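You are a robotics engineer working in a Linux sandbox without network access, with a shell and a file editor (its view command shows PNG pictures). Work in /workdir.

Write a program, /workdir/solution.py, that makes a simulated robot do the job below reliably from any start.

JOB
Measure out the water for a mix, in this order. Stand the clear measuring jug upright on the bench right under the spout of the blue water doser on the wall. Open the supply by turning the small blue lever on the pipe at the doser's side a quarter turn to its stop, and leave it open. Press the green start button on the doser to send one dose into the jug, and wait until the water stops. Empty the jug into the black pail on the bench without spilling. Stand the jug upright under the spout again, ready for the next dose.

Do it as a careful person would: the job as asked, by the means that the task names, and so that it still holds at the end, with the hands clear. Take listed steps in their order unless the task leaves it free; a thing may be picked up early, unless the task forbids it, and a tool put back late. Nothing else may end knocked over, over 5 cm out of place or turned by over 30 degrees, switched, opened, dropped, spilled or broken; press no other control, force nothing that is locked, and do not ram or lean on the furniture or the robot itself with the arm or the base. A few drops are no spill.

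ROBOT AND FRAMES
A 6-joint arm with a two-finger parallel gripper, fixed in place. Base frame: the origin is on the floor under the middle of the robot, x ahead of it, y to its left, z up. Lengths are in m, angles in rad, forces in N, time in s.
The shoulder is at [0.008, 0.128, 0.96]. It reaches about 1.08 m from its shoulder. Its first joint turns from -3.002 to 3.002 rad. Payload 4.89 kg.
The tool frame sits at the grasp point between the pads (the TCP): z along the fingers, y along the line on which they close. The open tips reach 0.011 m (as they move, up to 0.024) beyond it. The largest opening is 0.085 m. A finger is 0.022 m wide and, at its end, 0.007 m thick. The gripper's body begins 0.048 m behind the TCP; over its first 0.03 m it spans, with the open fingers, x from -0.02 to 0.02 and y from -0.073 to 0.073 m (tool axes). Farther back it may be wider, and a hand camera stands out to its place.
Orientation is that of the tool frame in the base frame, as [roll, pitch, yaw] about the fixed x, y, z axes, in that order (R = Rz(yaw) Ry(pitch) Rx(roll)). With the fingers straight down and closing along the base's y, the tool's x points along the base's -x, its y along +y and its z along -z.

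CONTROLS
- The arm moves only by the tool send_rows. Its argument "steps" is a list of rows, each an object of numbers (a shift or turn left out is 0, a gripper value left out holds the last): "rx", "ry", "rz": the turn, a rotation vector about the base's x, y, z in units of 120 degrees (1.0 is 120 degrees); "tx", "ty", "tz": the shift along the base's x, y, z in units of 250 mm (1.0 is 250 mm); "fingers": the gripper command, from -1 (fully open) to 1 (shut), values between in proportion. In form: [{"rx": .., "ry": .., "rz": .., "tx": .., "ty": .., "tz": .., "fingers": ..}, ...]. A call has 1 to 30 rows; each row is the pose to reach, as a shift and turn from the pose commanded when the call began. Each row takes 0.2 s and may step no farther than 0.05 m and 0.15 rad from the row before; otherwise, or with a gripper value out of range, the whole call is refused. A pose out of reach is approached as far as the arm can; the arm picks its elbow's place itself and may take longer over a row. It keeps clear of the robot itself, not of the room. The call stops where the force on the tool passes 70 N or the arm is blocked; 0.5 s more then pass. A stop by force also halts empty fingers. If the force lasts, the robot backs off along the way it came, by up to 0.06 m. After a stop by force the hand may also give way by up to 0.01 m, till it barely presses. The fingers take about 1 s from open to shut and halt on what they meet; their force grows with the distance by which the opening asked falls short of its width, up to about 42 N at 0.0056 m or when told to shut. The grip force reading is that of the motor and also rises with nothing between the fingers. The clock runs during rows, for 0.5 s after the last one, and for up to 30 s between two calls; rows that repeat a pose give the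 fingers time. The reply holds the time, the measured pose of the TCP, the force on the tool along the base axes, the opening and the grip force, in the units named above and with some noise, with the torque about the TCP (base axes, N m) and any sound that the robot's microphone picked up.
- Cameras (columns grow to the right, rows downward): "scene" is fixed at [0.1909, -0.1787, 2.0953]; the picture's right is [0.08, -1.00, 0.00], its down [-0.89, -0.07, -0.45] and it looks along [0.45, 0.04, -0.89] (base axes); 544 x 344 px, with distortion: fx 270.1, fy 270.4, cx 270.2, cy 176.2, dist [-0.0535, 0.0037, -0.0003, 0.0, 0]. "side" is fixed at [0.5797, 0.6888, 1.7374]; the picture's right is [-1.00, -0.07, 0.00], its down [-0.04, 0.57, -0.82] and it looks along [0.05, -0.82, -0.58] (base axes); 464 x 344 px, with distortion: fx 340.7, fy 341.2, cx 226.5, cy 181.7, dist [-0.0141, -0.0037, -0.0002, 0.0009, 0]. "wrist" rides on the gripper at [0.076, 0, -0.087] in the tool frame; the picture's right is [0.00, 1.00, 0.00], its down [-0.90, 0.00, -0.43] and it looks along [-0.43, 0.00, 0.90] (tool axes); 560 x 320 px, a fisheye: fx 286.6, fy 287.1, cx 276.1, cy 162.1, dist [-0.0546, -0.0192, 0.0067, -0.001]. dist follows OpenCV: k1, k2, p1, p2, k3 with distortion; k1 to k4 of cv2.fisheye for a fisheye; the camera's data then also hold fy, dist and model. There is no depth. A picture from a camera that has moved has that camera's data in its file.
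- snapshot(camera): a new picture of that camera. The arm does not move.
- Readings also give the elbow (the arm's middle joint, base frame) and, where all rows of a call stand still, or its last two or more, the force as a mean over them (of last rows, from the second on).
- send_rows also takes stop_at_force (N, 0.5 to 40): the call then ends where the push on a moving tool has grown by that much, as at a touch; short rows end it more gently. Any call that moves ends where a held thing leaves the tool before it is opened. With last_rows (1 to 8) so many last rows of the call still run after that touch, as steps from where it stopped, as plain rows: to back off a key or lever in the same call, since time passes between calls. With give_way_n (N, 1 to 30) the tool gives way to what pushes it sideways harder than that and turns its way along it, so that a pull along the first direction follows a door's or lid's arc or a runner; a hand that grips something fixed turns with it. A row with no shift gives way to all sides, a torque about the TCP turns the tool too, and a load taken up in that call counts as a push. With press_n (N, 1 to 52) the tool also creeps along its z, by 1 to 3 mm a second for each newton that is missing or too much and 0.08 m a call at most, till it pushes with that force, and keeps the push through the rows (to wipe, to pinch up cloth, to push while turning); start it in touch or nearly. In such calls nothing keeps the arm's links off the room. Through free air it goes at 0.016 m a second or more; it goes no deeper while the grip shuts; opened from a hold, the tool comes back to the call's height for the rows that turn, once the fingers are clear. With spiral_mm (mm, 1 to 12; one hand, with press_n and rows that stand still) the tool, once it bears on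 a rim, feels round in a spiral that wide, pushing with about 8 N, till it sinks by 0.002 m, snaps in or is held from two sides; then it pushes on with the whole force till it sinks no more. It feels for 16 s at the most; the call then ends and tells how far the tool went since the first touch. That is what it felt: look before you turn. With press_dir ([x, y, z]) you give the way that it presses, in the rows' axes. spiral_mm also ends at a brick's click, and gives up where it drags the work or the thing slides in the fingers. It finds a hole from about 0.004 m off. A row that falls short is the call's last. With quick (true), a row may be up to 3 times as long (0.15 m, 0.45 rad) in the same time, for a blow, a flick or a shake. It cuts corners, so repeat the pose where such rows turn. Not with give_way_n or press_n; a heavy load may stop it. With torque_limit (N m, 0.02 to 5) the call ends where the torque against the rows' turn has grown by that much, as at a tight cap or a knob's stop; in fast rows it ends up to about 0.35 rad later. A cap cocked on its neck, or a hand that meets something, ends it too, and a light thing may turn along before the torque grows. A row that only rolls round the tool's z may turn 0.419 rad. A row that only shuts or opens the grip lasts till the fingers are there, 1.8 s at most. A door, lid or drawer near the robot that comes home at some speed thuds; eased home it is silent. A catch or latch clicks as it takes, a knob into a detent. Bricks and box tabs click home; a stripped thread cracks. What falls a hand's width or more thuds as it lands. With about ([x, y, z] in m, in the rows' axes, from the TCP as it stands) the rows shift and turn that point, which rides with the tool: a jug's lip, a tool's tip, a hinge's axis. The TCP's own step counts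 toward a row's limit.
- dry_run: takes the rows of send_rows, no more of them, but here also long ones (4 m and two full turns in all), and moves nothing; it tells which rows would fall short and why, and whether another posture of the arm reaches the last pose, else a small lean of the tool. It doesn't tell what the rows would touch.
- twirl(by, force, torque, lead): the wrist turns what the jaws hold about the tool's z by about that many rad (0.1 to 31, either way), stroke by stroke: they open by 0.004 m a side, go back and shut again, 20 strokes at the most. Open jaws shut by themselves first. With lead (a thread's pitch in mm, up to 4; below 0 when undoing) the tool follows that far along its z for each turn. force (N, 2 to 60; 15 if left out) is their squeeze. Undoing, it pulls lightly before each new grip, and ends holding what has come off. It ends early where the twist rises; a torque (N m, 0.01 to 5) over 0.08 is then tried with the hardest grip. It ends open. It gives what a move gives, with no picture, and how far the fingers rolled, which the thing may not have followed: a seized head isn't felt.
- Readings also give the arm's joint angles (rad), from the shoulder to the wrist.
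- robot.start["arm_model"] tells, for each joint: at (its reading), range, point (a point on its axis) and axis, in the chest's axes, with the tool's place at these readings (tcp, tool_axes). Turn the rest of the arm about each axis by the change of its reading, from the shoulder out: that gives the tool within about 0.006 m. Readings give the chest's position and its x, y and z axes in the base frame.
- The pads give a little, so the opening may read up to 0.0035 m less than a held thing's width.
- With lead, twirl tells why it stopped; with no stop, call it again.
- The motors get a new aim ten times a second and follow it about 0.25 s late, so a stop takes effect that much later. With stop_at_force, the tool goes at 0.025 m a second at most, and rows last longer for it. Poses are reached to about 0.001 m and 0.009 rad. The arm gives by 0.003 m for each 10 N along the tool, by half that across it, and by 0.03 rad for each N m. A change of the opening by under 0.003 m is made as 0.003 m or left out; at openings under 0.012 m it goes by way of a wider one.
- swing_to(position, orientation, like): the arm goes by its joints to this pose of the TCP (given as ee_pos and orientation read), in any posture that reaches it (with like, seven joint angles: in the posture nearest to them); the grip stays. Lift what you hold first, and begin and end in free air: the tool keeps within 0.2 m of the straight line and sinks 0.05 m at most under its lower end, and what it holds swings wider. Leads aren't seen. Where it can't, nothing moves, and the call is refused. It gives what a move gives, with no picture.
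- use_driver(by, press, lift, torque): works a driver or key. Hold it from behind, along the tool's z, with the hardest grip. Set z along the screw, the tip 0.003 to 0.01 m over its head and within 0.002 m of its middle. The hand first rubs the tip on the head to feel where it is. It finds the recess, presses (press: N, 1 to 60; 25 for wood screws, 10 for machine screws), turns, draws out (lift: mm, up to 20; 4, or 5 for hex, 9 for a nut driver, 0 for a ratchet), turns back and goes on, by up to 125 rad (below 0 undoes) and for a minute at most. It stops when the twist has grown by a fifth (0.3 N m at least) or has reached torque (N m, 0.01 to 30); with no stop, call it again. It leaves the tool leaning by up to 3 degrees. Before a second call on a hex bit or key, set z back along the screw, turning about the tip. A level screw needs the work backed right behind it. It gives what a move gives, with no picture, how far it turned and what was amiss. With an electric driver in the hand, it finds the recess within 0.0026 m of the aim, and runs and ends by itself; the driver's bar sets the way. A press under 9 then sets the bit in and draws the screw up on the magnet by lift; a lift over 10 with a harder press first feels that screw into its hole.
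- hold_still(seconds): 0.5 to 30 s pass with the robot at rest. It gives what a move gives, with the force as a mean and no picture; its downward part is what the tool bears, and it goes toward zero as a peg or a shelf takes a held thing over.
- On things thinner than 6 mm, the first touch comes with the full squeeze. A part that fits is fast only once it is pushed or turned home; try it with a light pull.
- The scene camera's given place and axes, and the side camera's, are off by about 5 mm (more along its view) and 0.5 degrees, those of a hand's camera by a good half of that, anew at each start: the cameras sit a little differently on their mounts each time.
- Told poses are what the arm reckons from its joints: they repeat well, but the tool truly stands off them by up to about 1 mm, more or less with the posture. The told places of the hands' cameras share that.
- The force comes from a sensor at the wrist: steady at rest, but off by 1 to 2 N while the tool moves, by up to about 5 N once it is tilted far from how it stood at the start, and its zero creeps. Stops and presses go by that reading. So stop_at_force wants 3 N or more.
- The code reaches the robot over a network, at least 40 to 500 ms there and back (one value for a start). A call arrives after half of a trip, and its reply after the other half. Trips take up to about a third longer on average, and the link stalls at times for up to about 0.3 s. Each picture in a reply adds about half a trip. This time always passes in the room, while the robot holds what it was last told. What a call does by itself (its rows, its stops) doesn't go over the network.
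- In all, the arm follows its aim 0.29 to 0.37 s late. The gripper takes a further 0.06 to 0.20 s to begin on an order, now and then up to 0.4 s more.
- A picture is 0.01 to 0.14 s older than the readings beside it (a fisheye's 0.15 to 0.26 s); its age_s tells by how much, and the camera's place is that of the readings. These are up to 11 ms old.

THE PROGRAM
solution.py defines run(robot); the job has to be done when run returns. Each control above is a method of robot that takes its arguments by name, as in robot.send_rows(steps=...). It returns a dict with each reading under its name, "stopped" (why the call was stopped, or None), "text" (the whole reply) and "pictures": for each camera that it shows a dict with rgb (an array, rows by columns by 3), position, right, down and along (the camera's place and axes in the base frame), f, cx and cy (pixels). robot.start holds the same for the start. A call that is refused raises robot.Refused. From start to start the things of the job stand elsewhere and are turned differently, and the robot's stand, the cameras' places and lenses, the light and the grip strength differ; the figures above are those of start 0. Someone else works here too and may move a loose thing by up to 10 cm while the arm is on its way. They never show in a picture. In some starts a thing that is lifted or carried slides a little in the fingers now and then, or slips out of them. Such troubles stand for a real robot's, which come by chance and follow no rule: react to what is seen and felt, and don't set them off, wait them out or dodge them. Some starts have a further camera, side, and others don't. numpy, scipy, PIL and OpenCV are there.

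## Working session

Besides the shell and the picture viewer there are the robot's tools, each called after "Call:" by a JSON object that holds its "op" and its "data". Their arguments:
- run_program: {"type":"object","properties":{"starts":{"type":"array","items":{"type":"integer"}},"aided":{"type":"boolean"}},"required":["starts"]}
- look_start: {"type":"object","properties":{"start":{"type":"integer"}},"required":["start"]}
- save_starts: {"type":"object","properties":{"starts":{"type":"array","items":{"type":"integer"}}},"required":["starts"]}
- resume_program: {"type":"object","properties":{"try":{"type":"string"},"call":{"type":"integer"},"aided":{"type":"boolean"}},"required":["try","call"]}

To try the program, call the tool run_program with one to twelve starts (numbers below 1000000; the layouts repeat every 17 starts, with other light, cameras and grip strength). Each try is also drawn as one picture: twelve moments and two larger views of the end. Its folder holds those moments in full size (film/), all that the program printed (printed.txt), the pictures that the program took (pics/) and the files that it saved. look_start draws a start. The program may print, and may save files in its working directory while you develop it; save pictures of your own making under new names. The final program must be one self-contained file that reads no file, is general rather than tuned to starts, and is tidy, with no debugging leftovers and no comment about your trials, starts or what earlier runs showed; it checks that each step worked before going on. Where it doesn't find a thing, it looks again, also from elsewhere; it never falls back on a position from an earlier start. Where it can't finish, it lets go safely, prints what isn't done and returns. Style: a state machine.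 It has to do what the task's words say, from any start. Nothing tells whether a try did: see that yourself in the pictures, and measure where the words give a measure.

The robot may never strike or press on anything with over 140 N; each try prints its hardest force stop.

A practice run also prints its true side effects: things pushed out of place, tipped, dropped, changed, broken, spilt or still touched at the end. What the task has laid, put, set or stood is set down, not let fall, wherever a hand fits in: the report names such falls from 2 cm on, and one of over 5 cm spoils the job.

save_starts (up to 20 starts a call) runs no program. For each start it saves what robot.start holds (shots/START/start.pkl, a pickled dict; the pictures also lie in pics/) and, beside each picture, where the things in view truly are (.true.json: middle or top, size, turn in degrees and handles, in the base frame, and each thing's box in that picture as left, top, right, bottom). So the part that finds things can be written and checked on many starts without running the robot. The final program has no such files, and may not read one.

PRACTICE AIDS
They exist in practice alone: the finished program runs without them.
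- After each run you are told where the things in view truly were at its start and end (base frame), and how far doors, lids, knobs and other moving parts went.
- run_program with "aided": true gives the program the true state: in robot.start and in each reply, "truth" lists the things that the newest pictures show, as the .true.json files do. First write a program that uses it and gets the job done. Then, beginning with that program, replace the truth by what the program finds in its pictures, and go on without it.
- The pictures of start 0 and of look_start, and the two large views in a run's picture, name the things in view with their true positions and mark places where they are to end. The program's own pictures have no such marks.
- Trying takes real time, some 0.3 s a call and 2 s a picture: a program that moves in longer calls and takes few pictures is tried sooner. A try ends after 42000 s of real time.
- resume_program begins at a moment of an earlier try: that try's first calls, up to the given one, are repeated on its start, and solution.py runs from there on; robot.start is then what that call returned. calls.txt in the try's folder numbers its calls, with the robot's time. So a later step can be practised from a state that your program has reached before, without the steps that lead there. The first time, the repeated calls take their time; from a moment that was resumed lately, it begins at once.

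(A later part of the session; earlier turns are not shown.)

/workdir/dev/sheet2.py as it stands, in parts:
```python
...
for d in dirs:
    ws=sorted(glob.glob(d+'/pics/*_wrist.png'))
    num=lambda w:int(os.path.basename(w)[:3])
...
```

View /workdir/dev/sheet_v3_2.png

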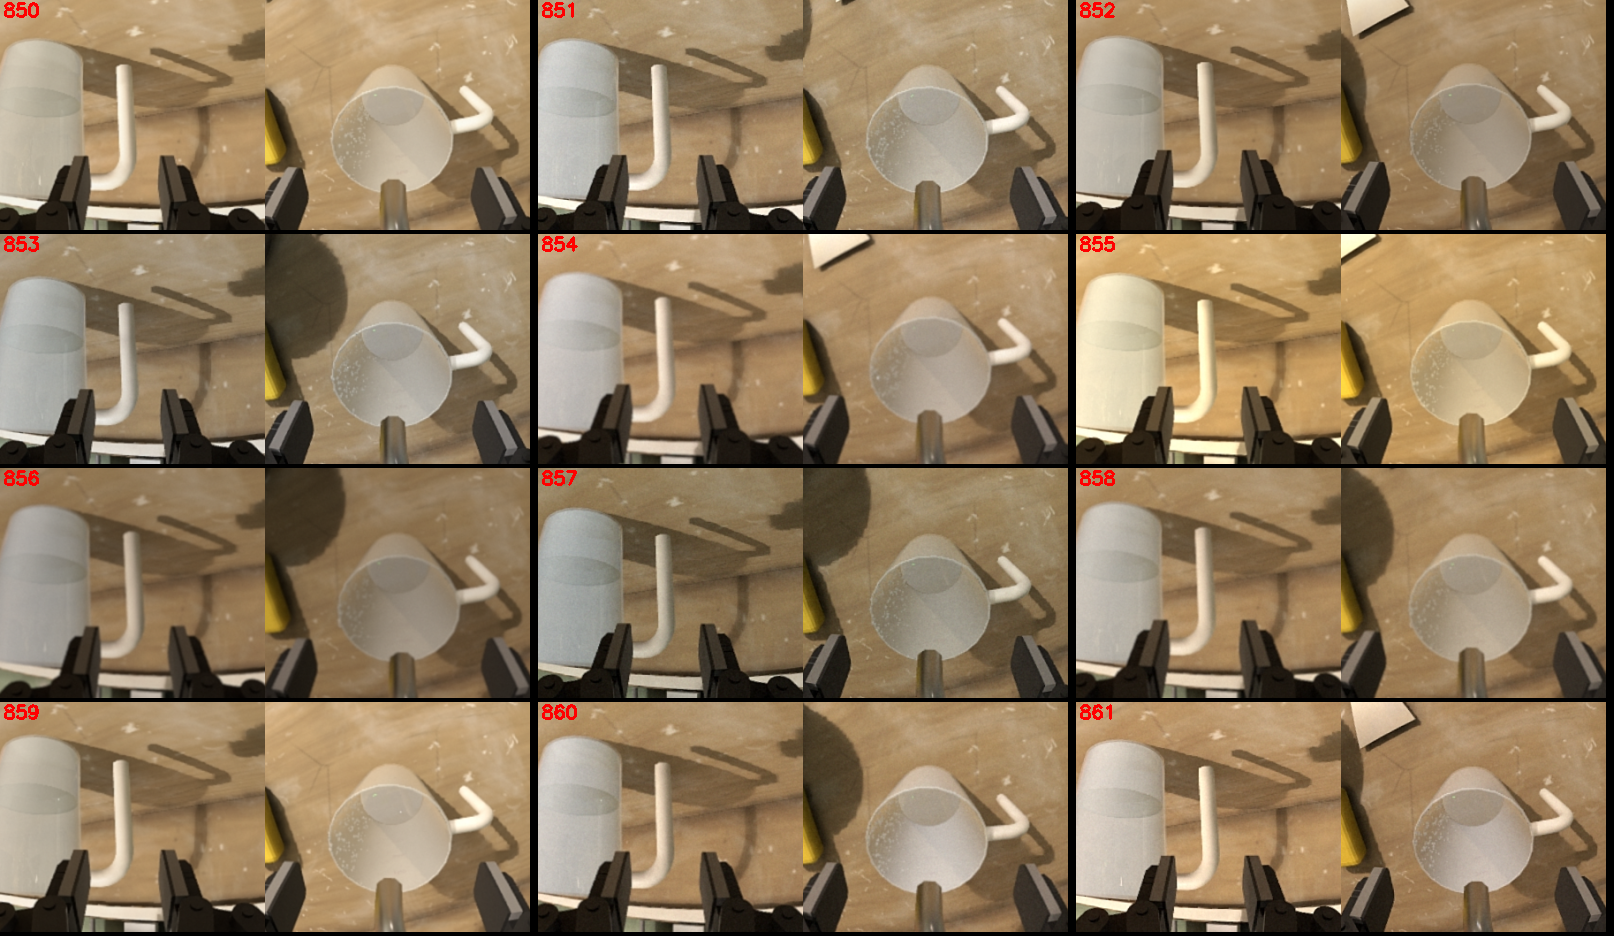

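View /workdir/dev/sheet_v3_3.png

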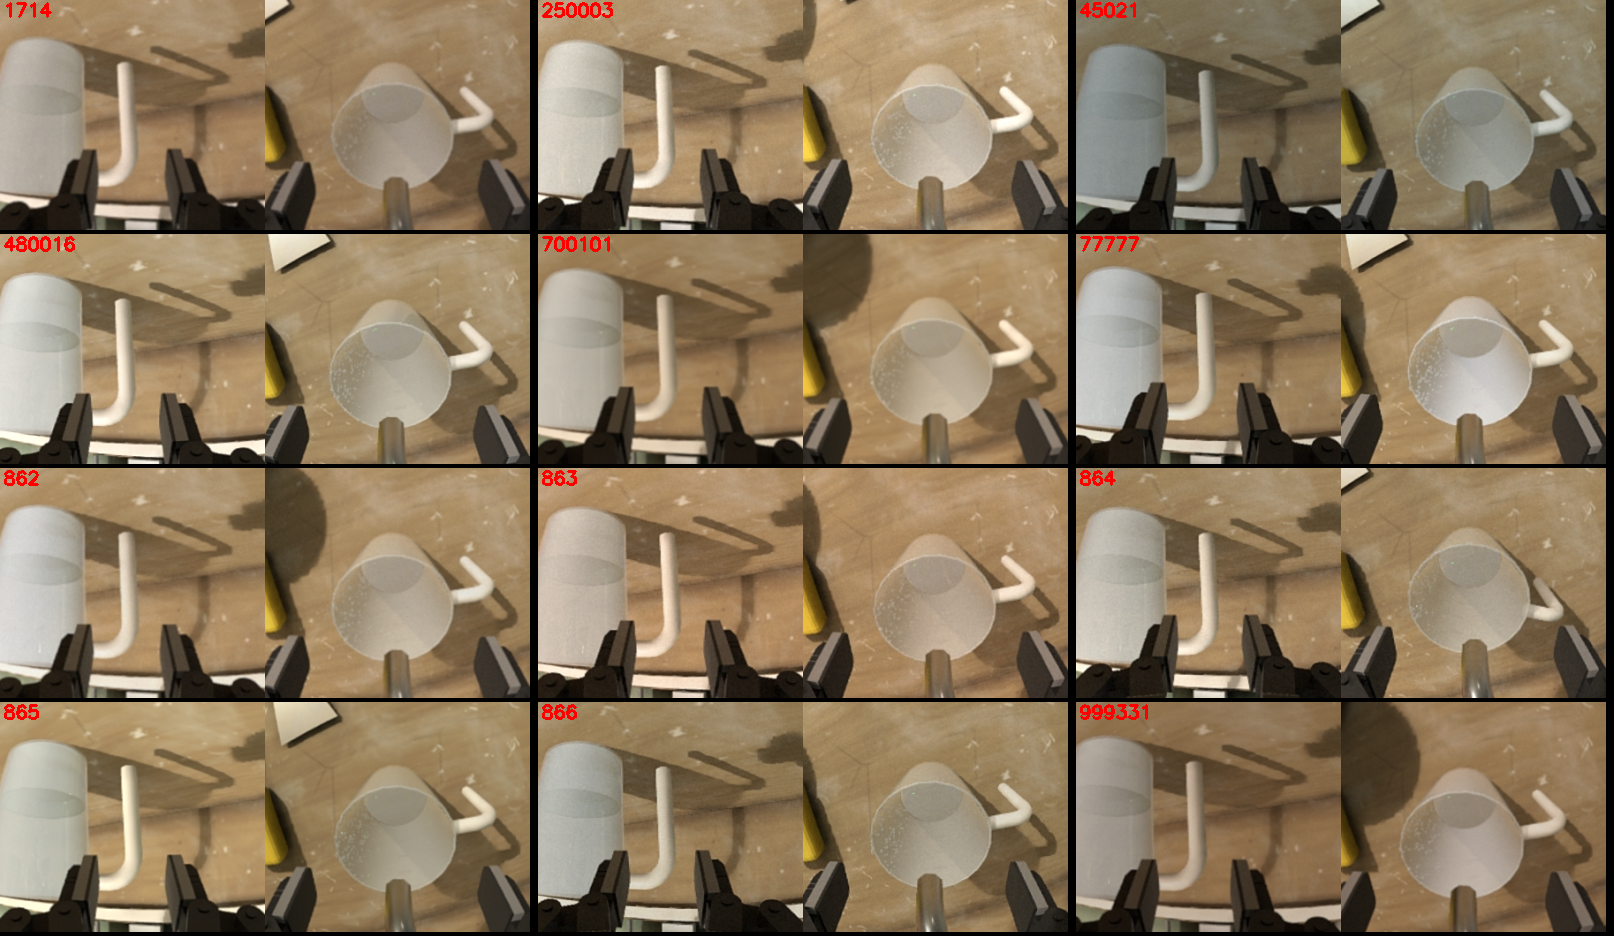

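View /workdir/runs/020_start864/film.png

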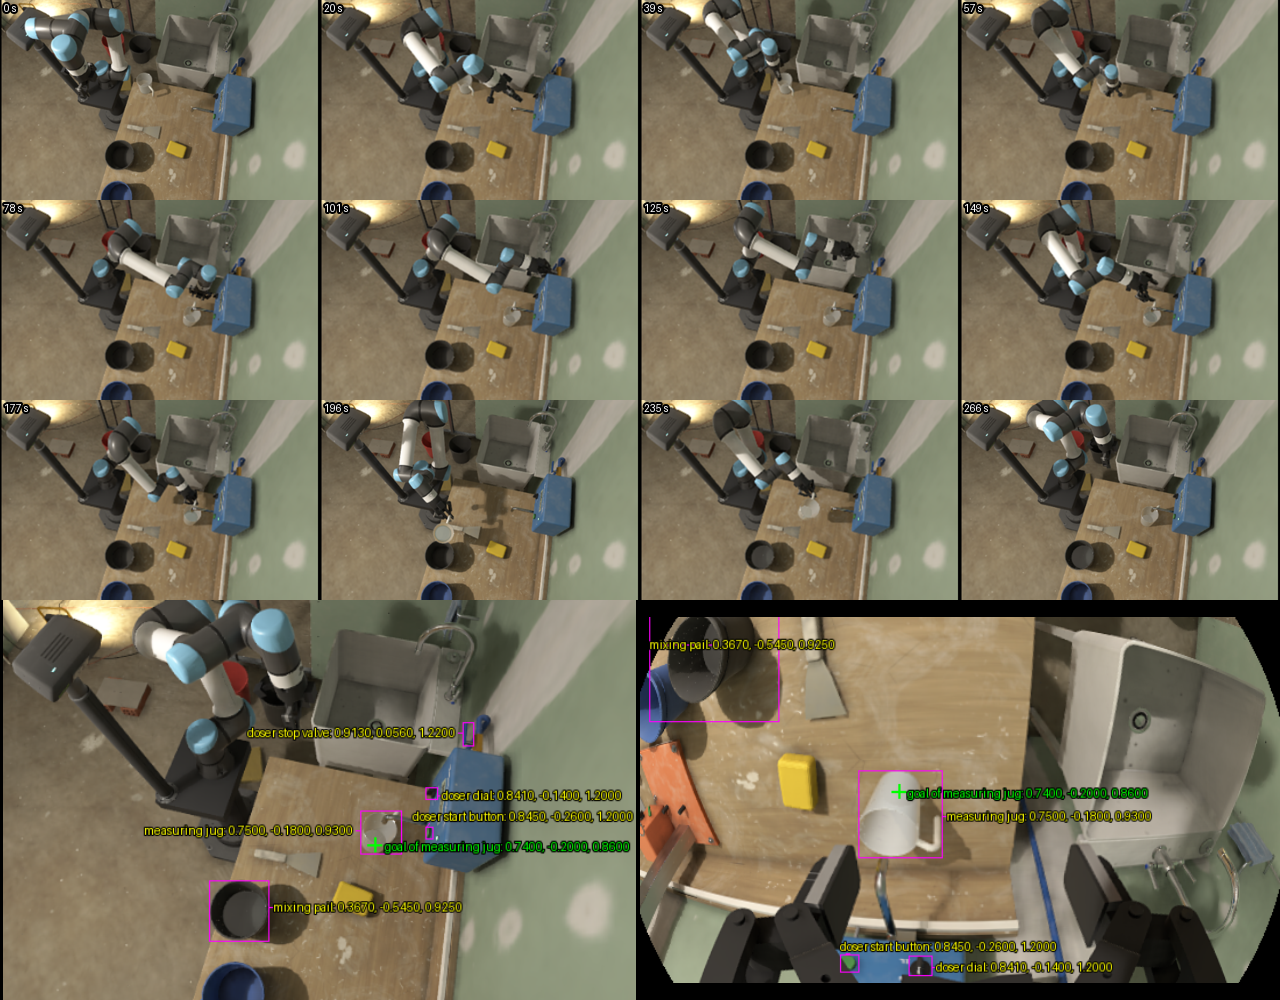

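```bash
cd /workdir; cat > dev/sheet3.py <<'E'
import cv2, numpy as np, glob, os, sys
cells=[]
for d in sorted(glob.glob('runs/019_start*'))+sorted(glob.glob('runs/020_start*')):
    f=cv2.imread(d+'/film.png')
    big=f[600:1000,0:636].astype(int)
    m=(big[...,0]>200)&(big[...,1]<70)&(big[...,2]>200)
    n,lab,st,_=cv2.connectedComponentsWithStats(cv2.dilate(m.astype(np.uint8),np.ones((3,3),np.uint8)))
    k=1+np.argmax(st[1:,2]*st[1:,3]); x,y,w,h=st[k,:4]
    fr=sorted(glob.glob(d+'/film/*.png')); a,b=cv2.imread(fr[0]),cv2.imread(fr[-1])
    s=a.shape[1]/636; cx,cy=(x+w/2)*s,(y+h/2)*s; r=int(42*s)
    T=[cv2.getRectSubPix(i,(2*r,2*r),(cx,cy)) for i in (a,b)]
    T=[cv2.resize(((t/255.)**0.7*255).astype(np.uint8),(190,190),interpolation=cv2.INTER_CUBIC) for t in T]
    c=np.pad(np.hstack(T),((0,4),(0,8),(0,0))); cv2.putText(c,d.split('start')[1],(3,16),0,0.6,(0,0,255),2); cells.append(c)
cv2.imwrite('dev/sheet_v3_4.png',np.vstack([np.hstack(cells[i:i+4]) for i in range(0,len(cells),4)]))
rows=[]
for d in ['runs/019_start854','runs/019_start860','runs/020_start45021']:
    fr=sorted(glob.glob(d+'/film/*.png')); print(d,[os.path.basename(x) for x in fr[:5]])
    ws=sorted(glob.glob(d+'/pics/*_wrist.png'))
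    rows.append(np.hstack([cv2.resize(cv2.imread(w),(315,180),interpolation=cv2.INTER_AREA) for w in ws[7:13]]))
    rows.append(np.hstack([cv2.resize(cv2.imread(w),(315,180),interpolation=cv2.INTER_AREA) for w in fr[:6]]))
ws=[f'runs/020_start864/pics/{n}_wrist.png' for n in ('108','116','123','127','136','141')]
rows.append(np.hstack([cv2.resize(cv2.imread(w),(315,180),interpolation=cv2.INTER_AREA) for w in ws]))
cv2.imwrite('dev/sheet_v3_5.png',np.vstack(rows))
E
python3 dev/sheet3.py
```

```text
runs/019_start854 ['00_0s.png', '01_20s.png', '02_33s.png', '03_64s.png', '04_86s.png']
runs/019_start860 ['00_0s.png', '01_20s.png', '02_39s.png', '03_61s.png', '04_83s.png']
runs/020_start45021 ['00_0s.png', '01_18s.png', '02_33s.png', '03_66s.png', '04_82s.png']
```

View /workdir/dev/sheet_v3_4.png

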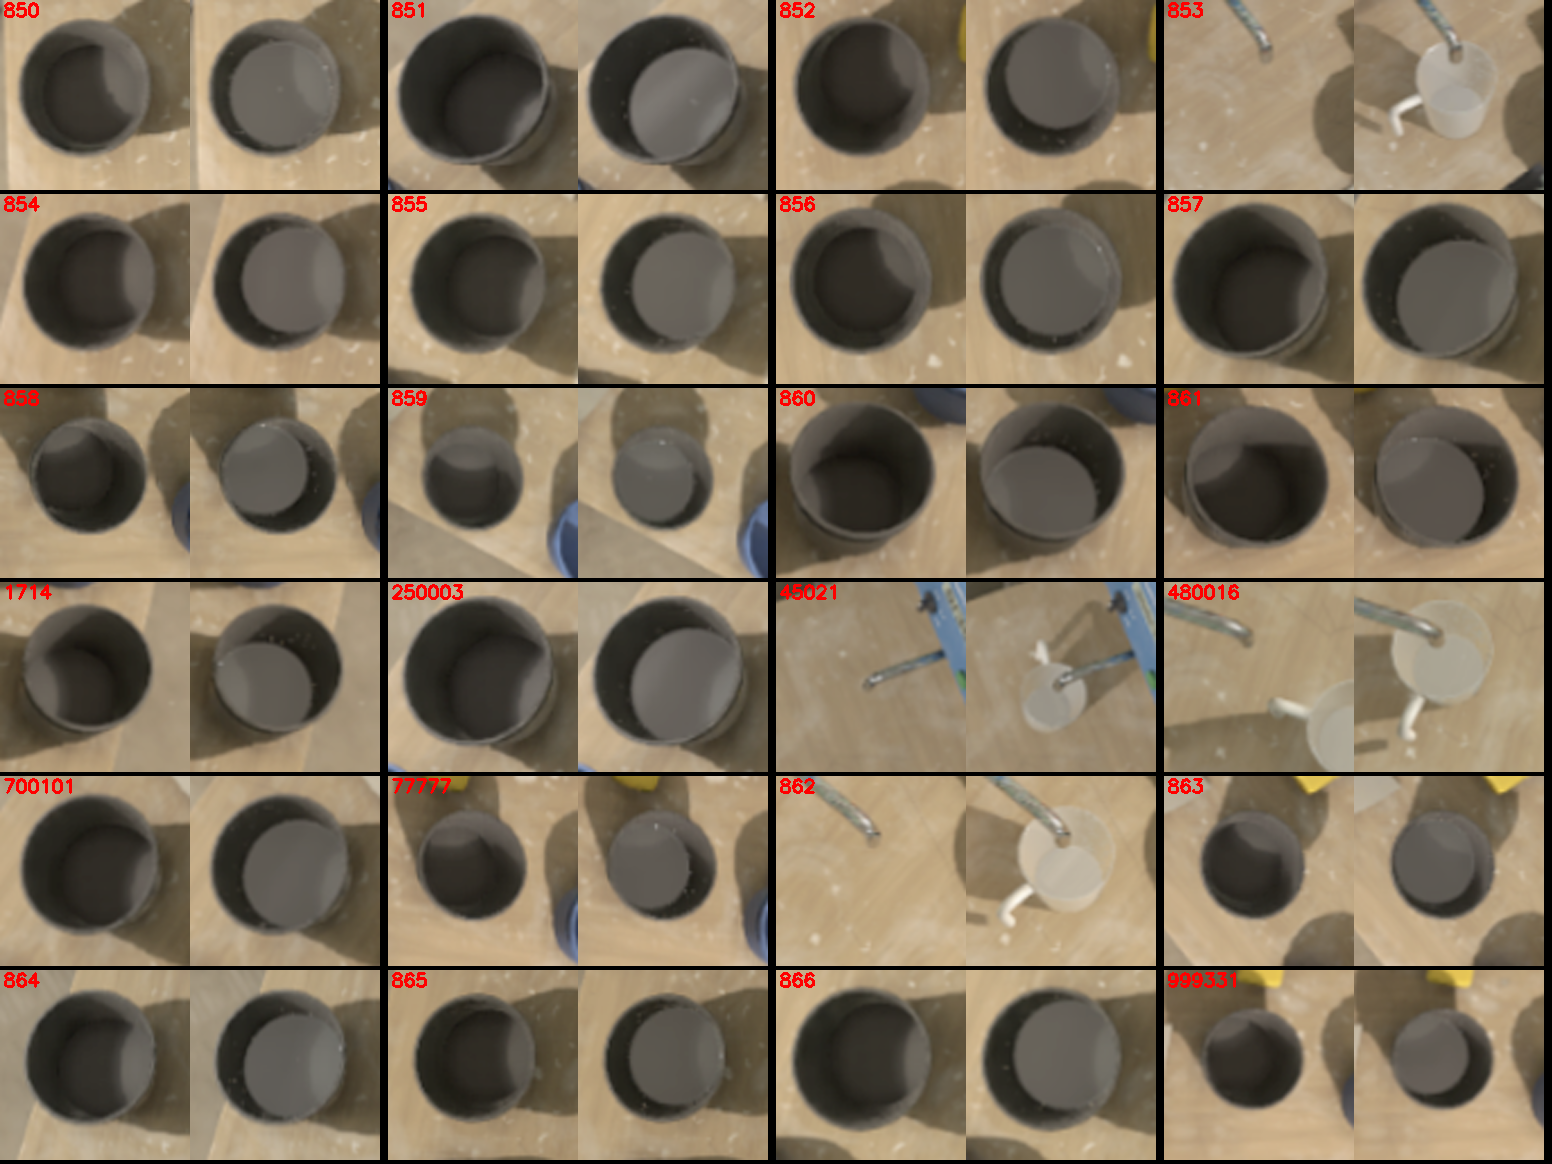

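View /workdir/dev/sheet_v3_5.png

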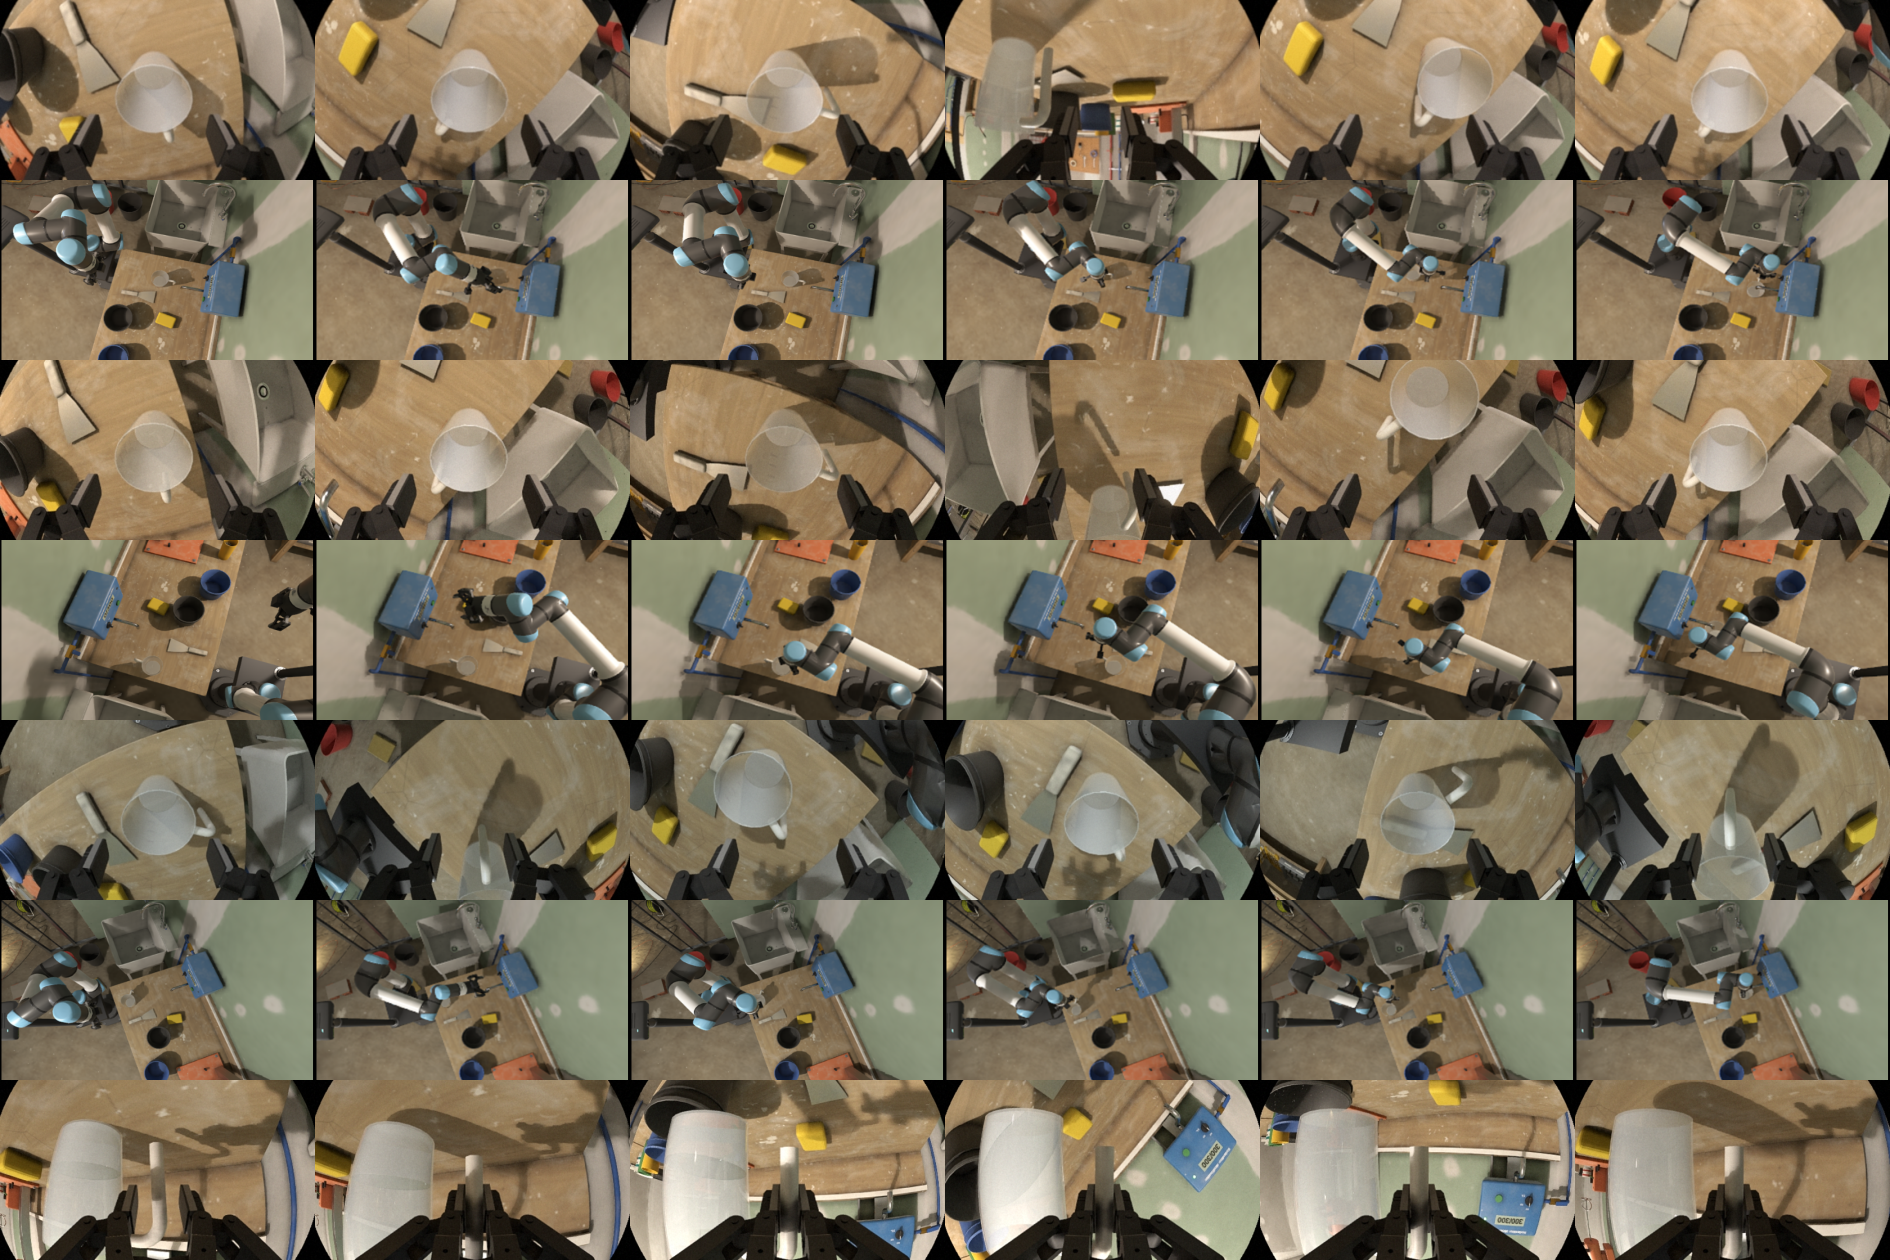

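```bash
cd /workdir; python3 - <<'E'
import cv2, numpy as np, glob
rows=[]
for d in ['runs/019_start853','runs/020_start45021','runs/020_start480016','runs/020_start862']:
    fr=sorted(glob.glob(d+'/film/*.png'))
    T=[cv2.imread(fr[0]),cv2.imread(fr[-1])]
    T=[cv2.resize(((t/255.)**0.7*255).astype(np.uint8),(680,430),interpolation=cv2.INTER_CUBIC) for t in T]
    c=np.hstack(T); cv2.putText(c,d.split('start')[1],(3,20),0,0.7,(0,0,255),2); rows.append(c)
cv2.imwrite('dev/sheet_v3_6.png',np.vstack(rows))
E
cmp solution.py dev/final_v3.py && cmp solution.py runs/020_start864/solution.py && cmp solution.py runs/019_start850/solution.py && echo same; grep -nE "open\(|truth|pickle|imwrite|np\.load|import " solution.py
```

```text
same
10:from collections import namedtuple
11:from contextlib import suppress
12:from itertools import cycle, islice, product
14:import cv2
15:import numpy as np
16:from numpy.linalg import inv, norm
17:from scipy.optimize import least_squares
18:from scipy.spatial.transform import Rotation, Slerp
```

View /workdir/dev/sheet_v3_6.png

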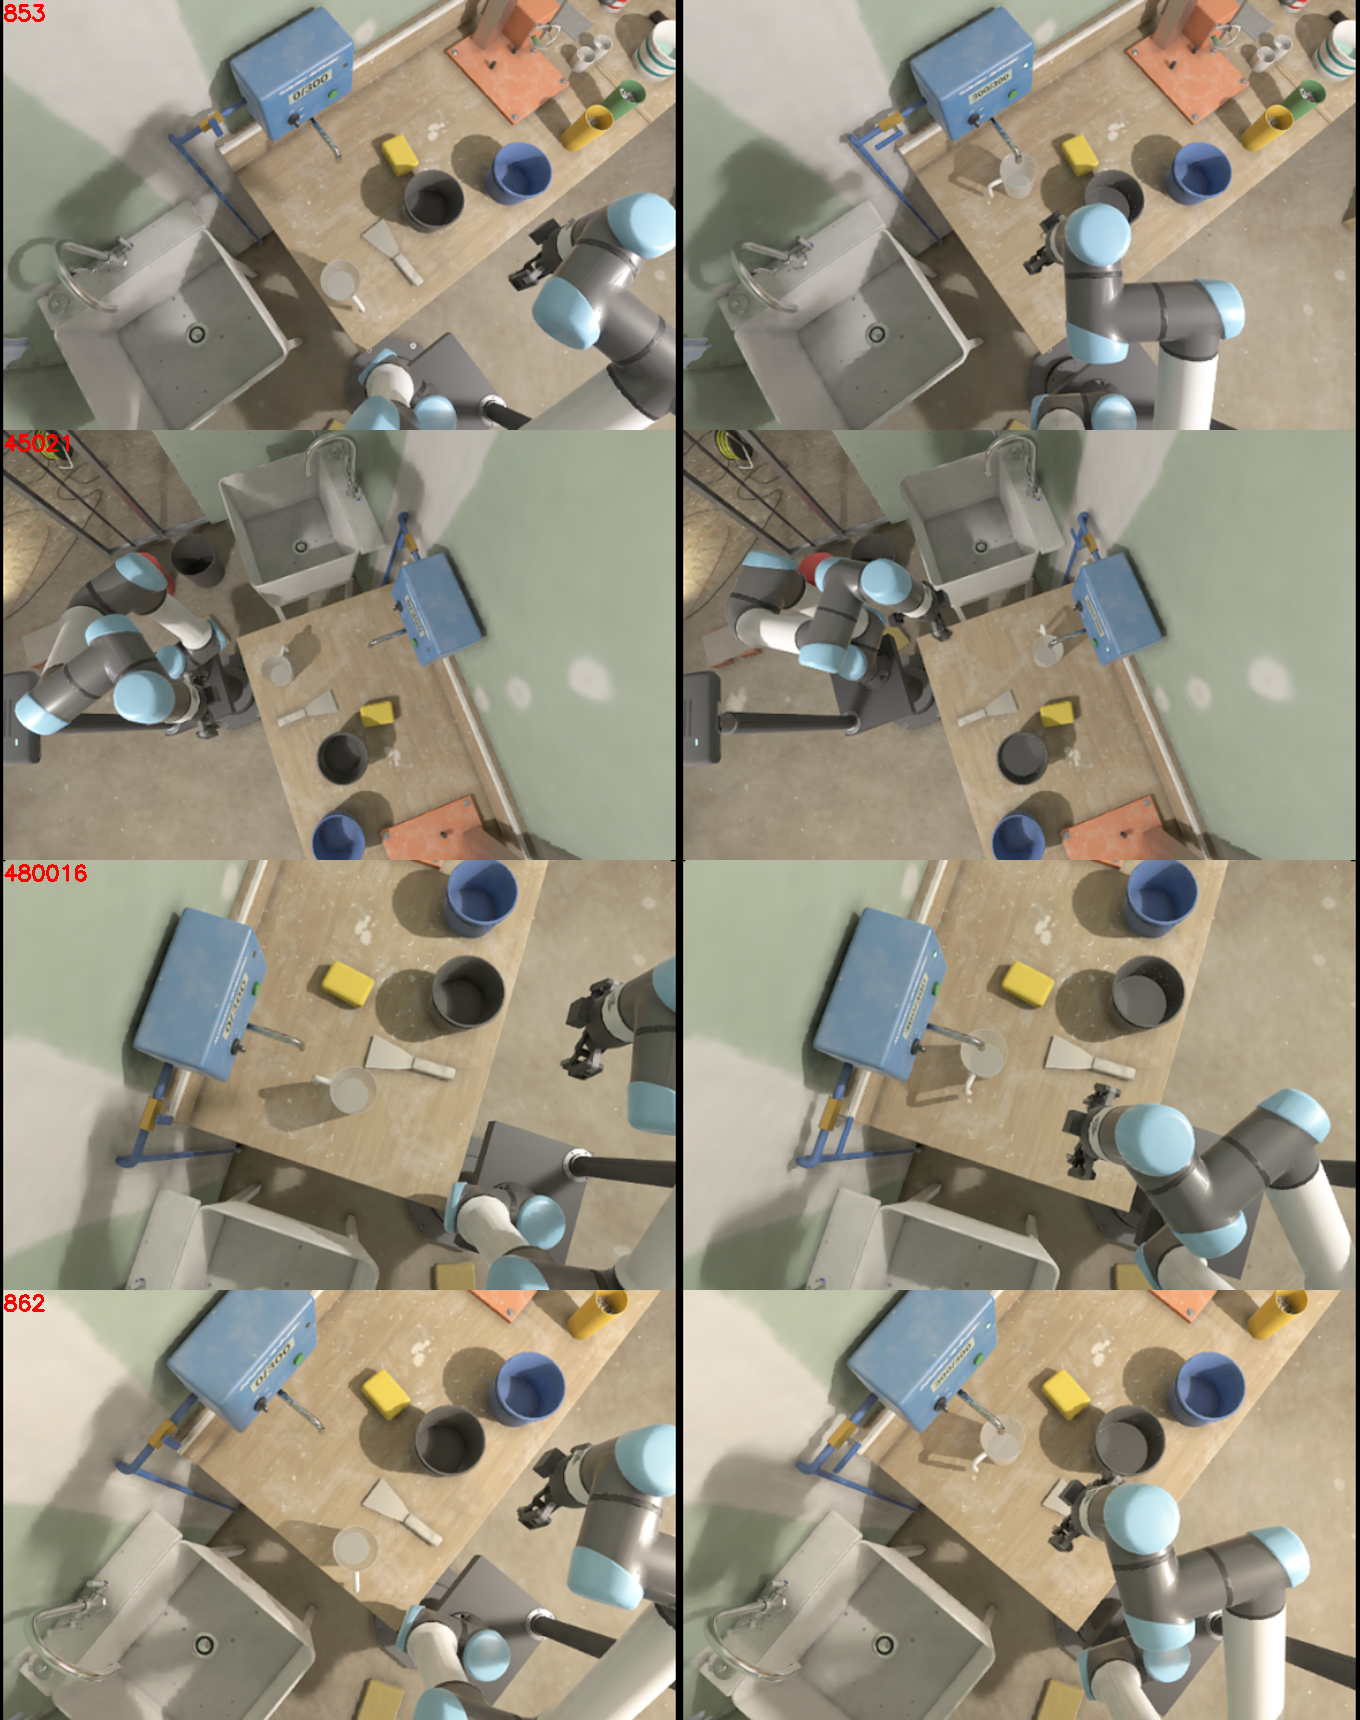

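```bash
cd /workdir; python3 - <<'E'
import cv2, numpy as np, glob
d='runs/019_start853'
fr=sorted(glob.glob(d+'/film/*.png')); print(fr[-3:])
T=[cv2.imread(fr[-2]),cv2.imread(d+'/film.png')[600:1000,640:1280]]
T=[cv2.resize(((t/255.)**0.7*255).astype(np.uint8),(900,570),interpolation=cv2.INTER_CUBIC) for t in T]
cv2.imwrite('dev/chk853.png',np.hstack(T))
E
```

```text
['runs/019_start853/film/09_222s.png', 'runs/019_start853/film/10_260s.png', 'runs/019_start853/film/11_300s.png']
```

View /workdir/dev/chk853.png

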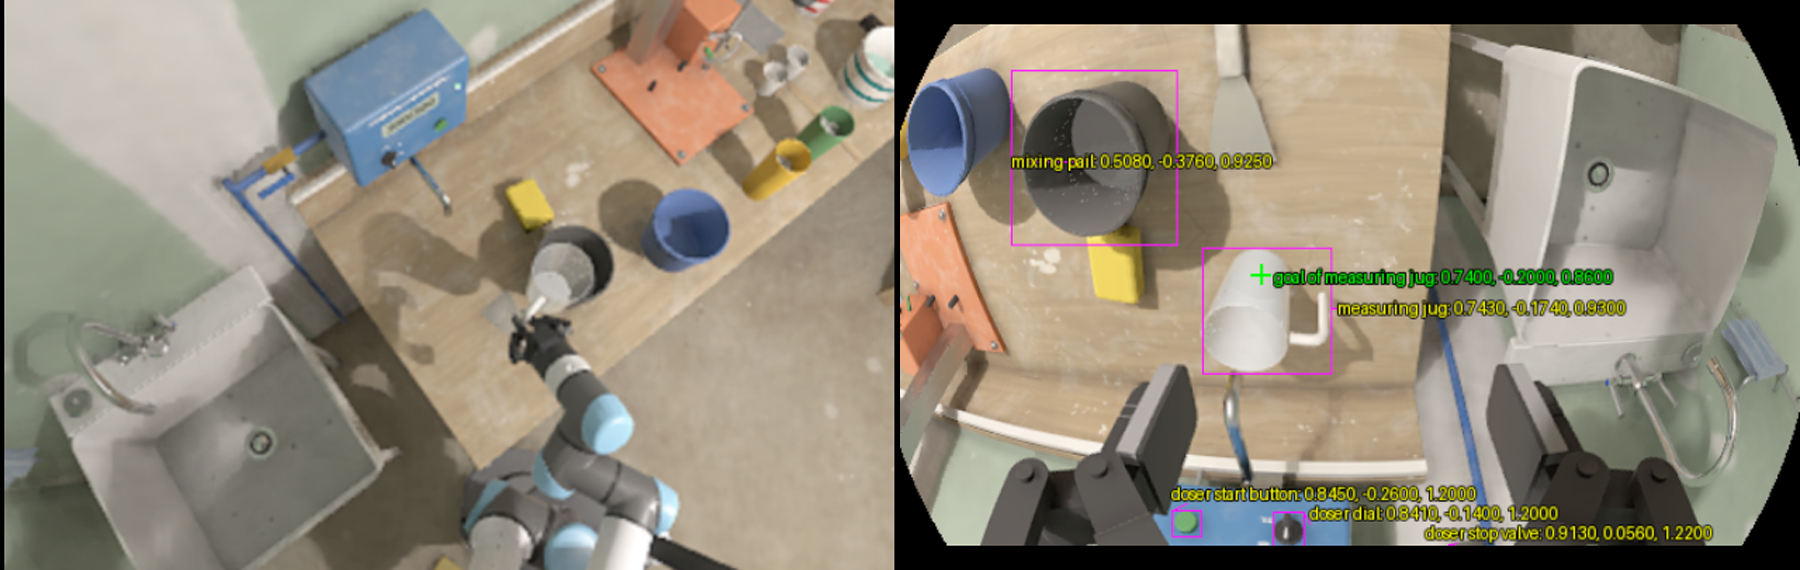

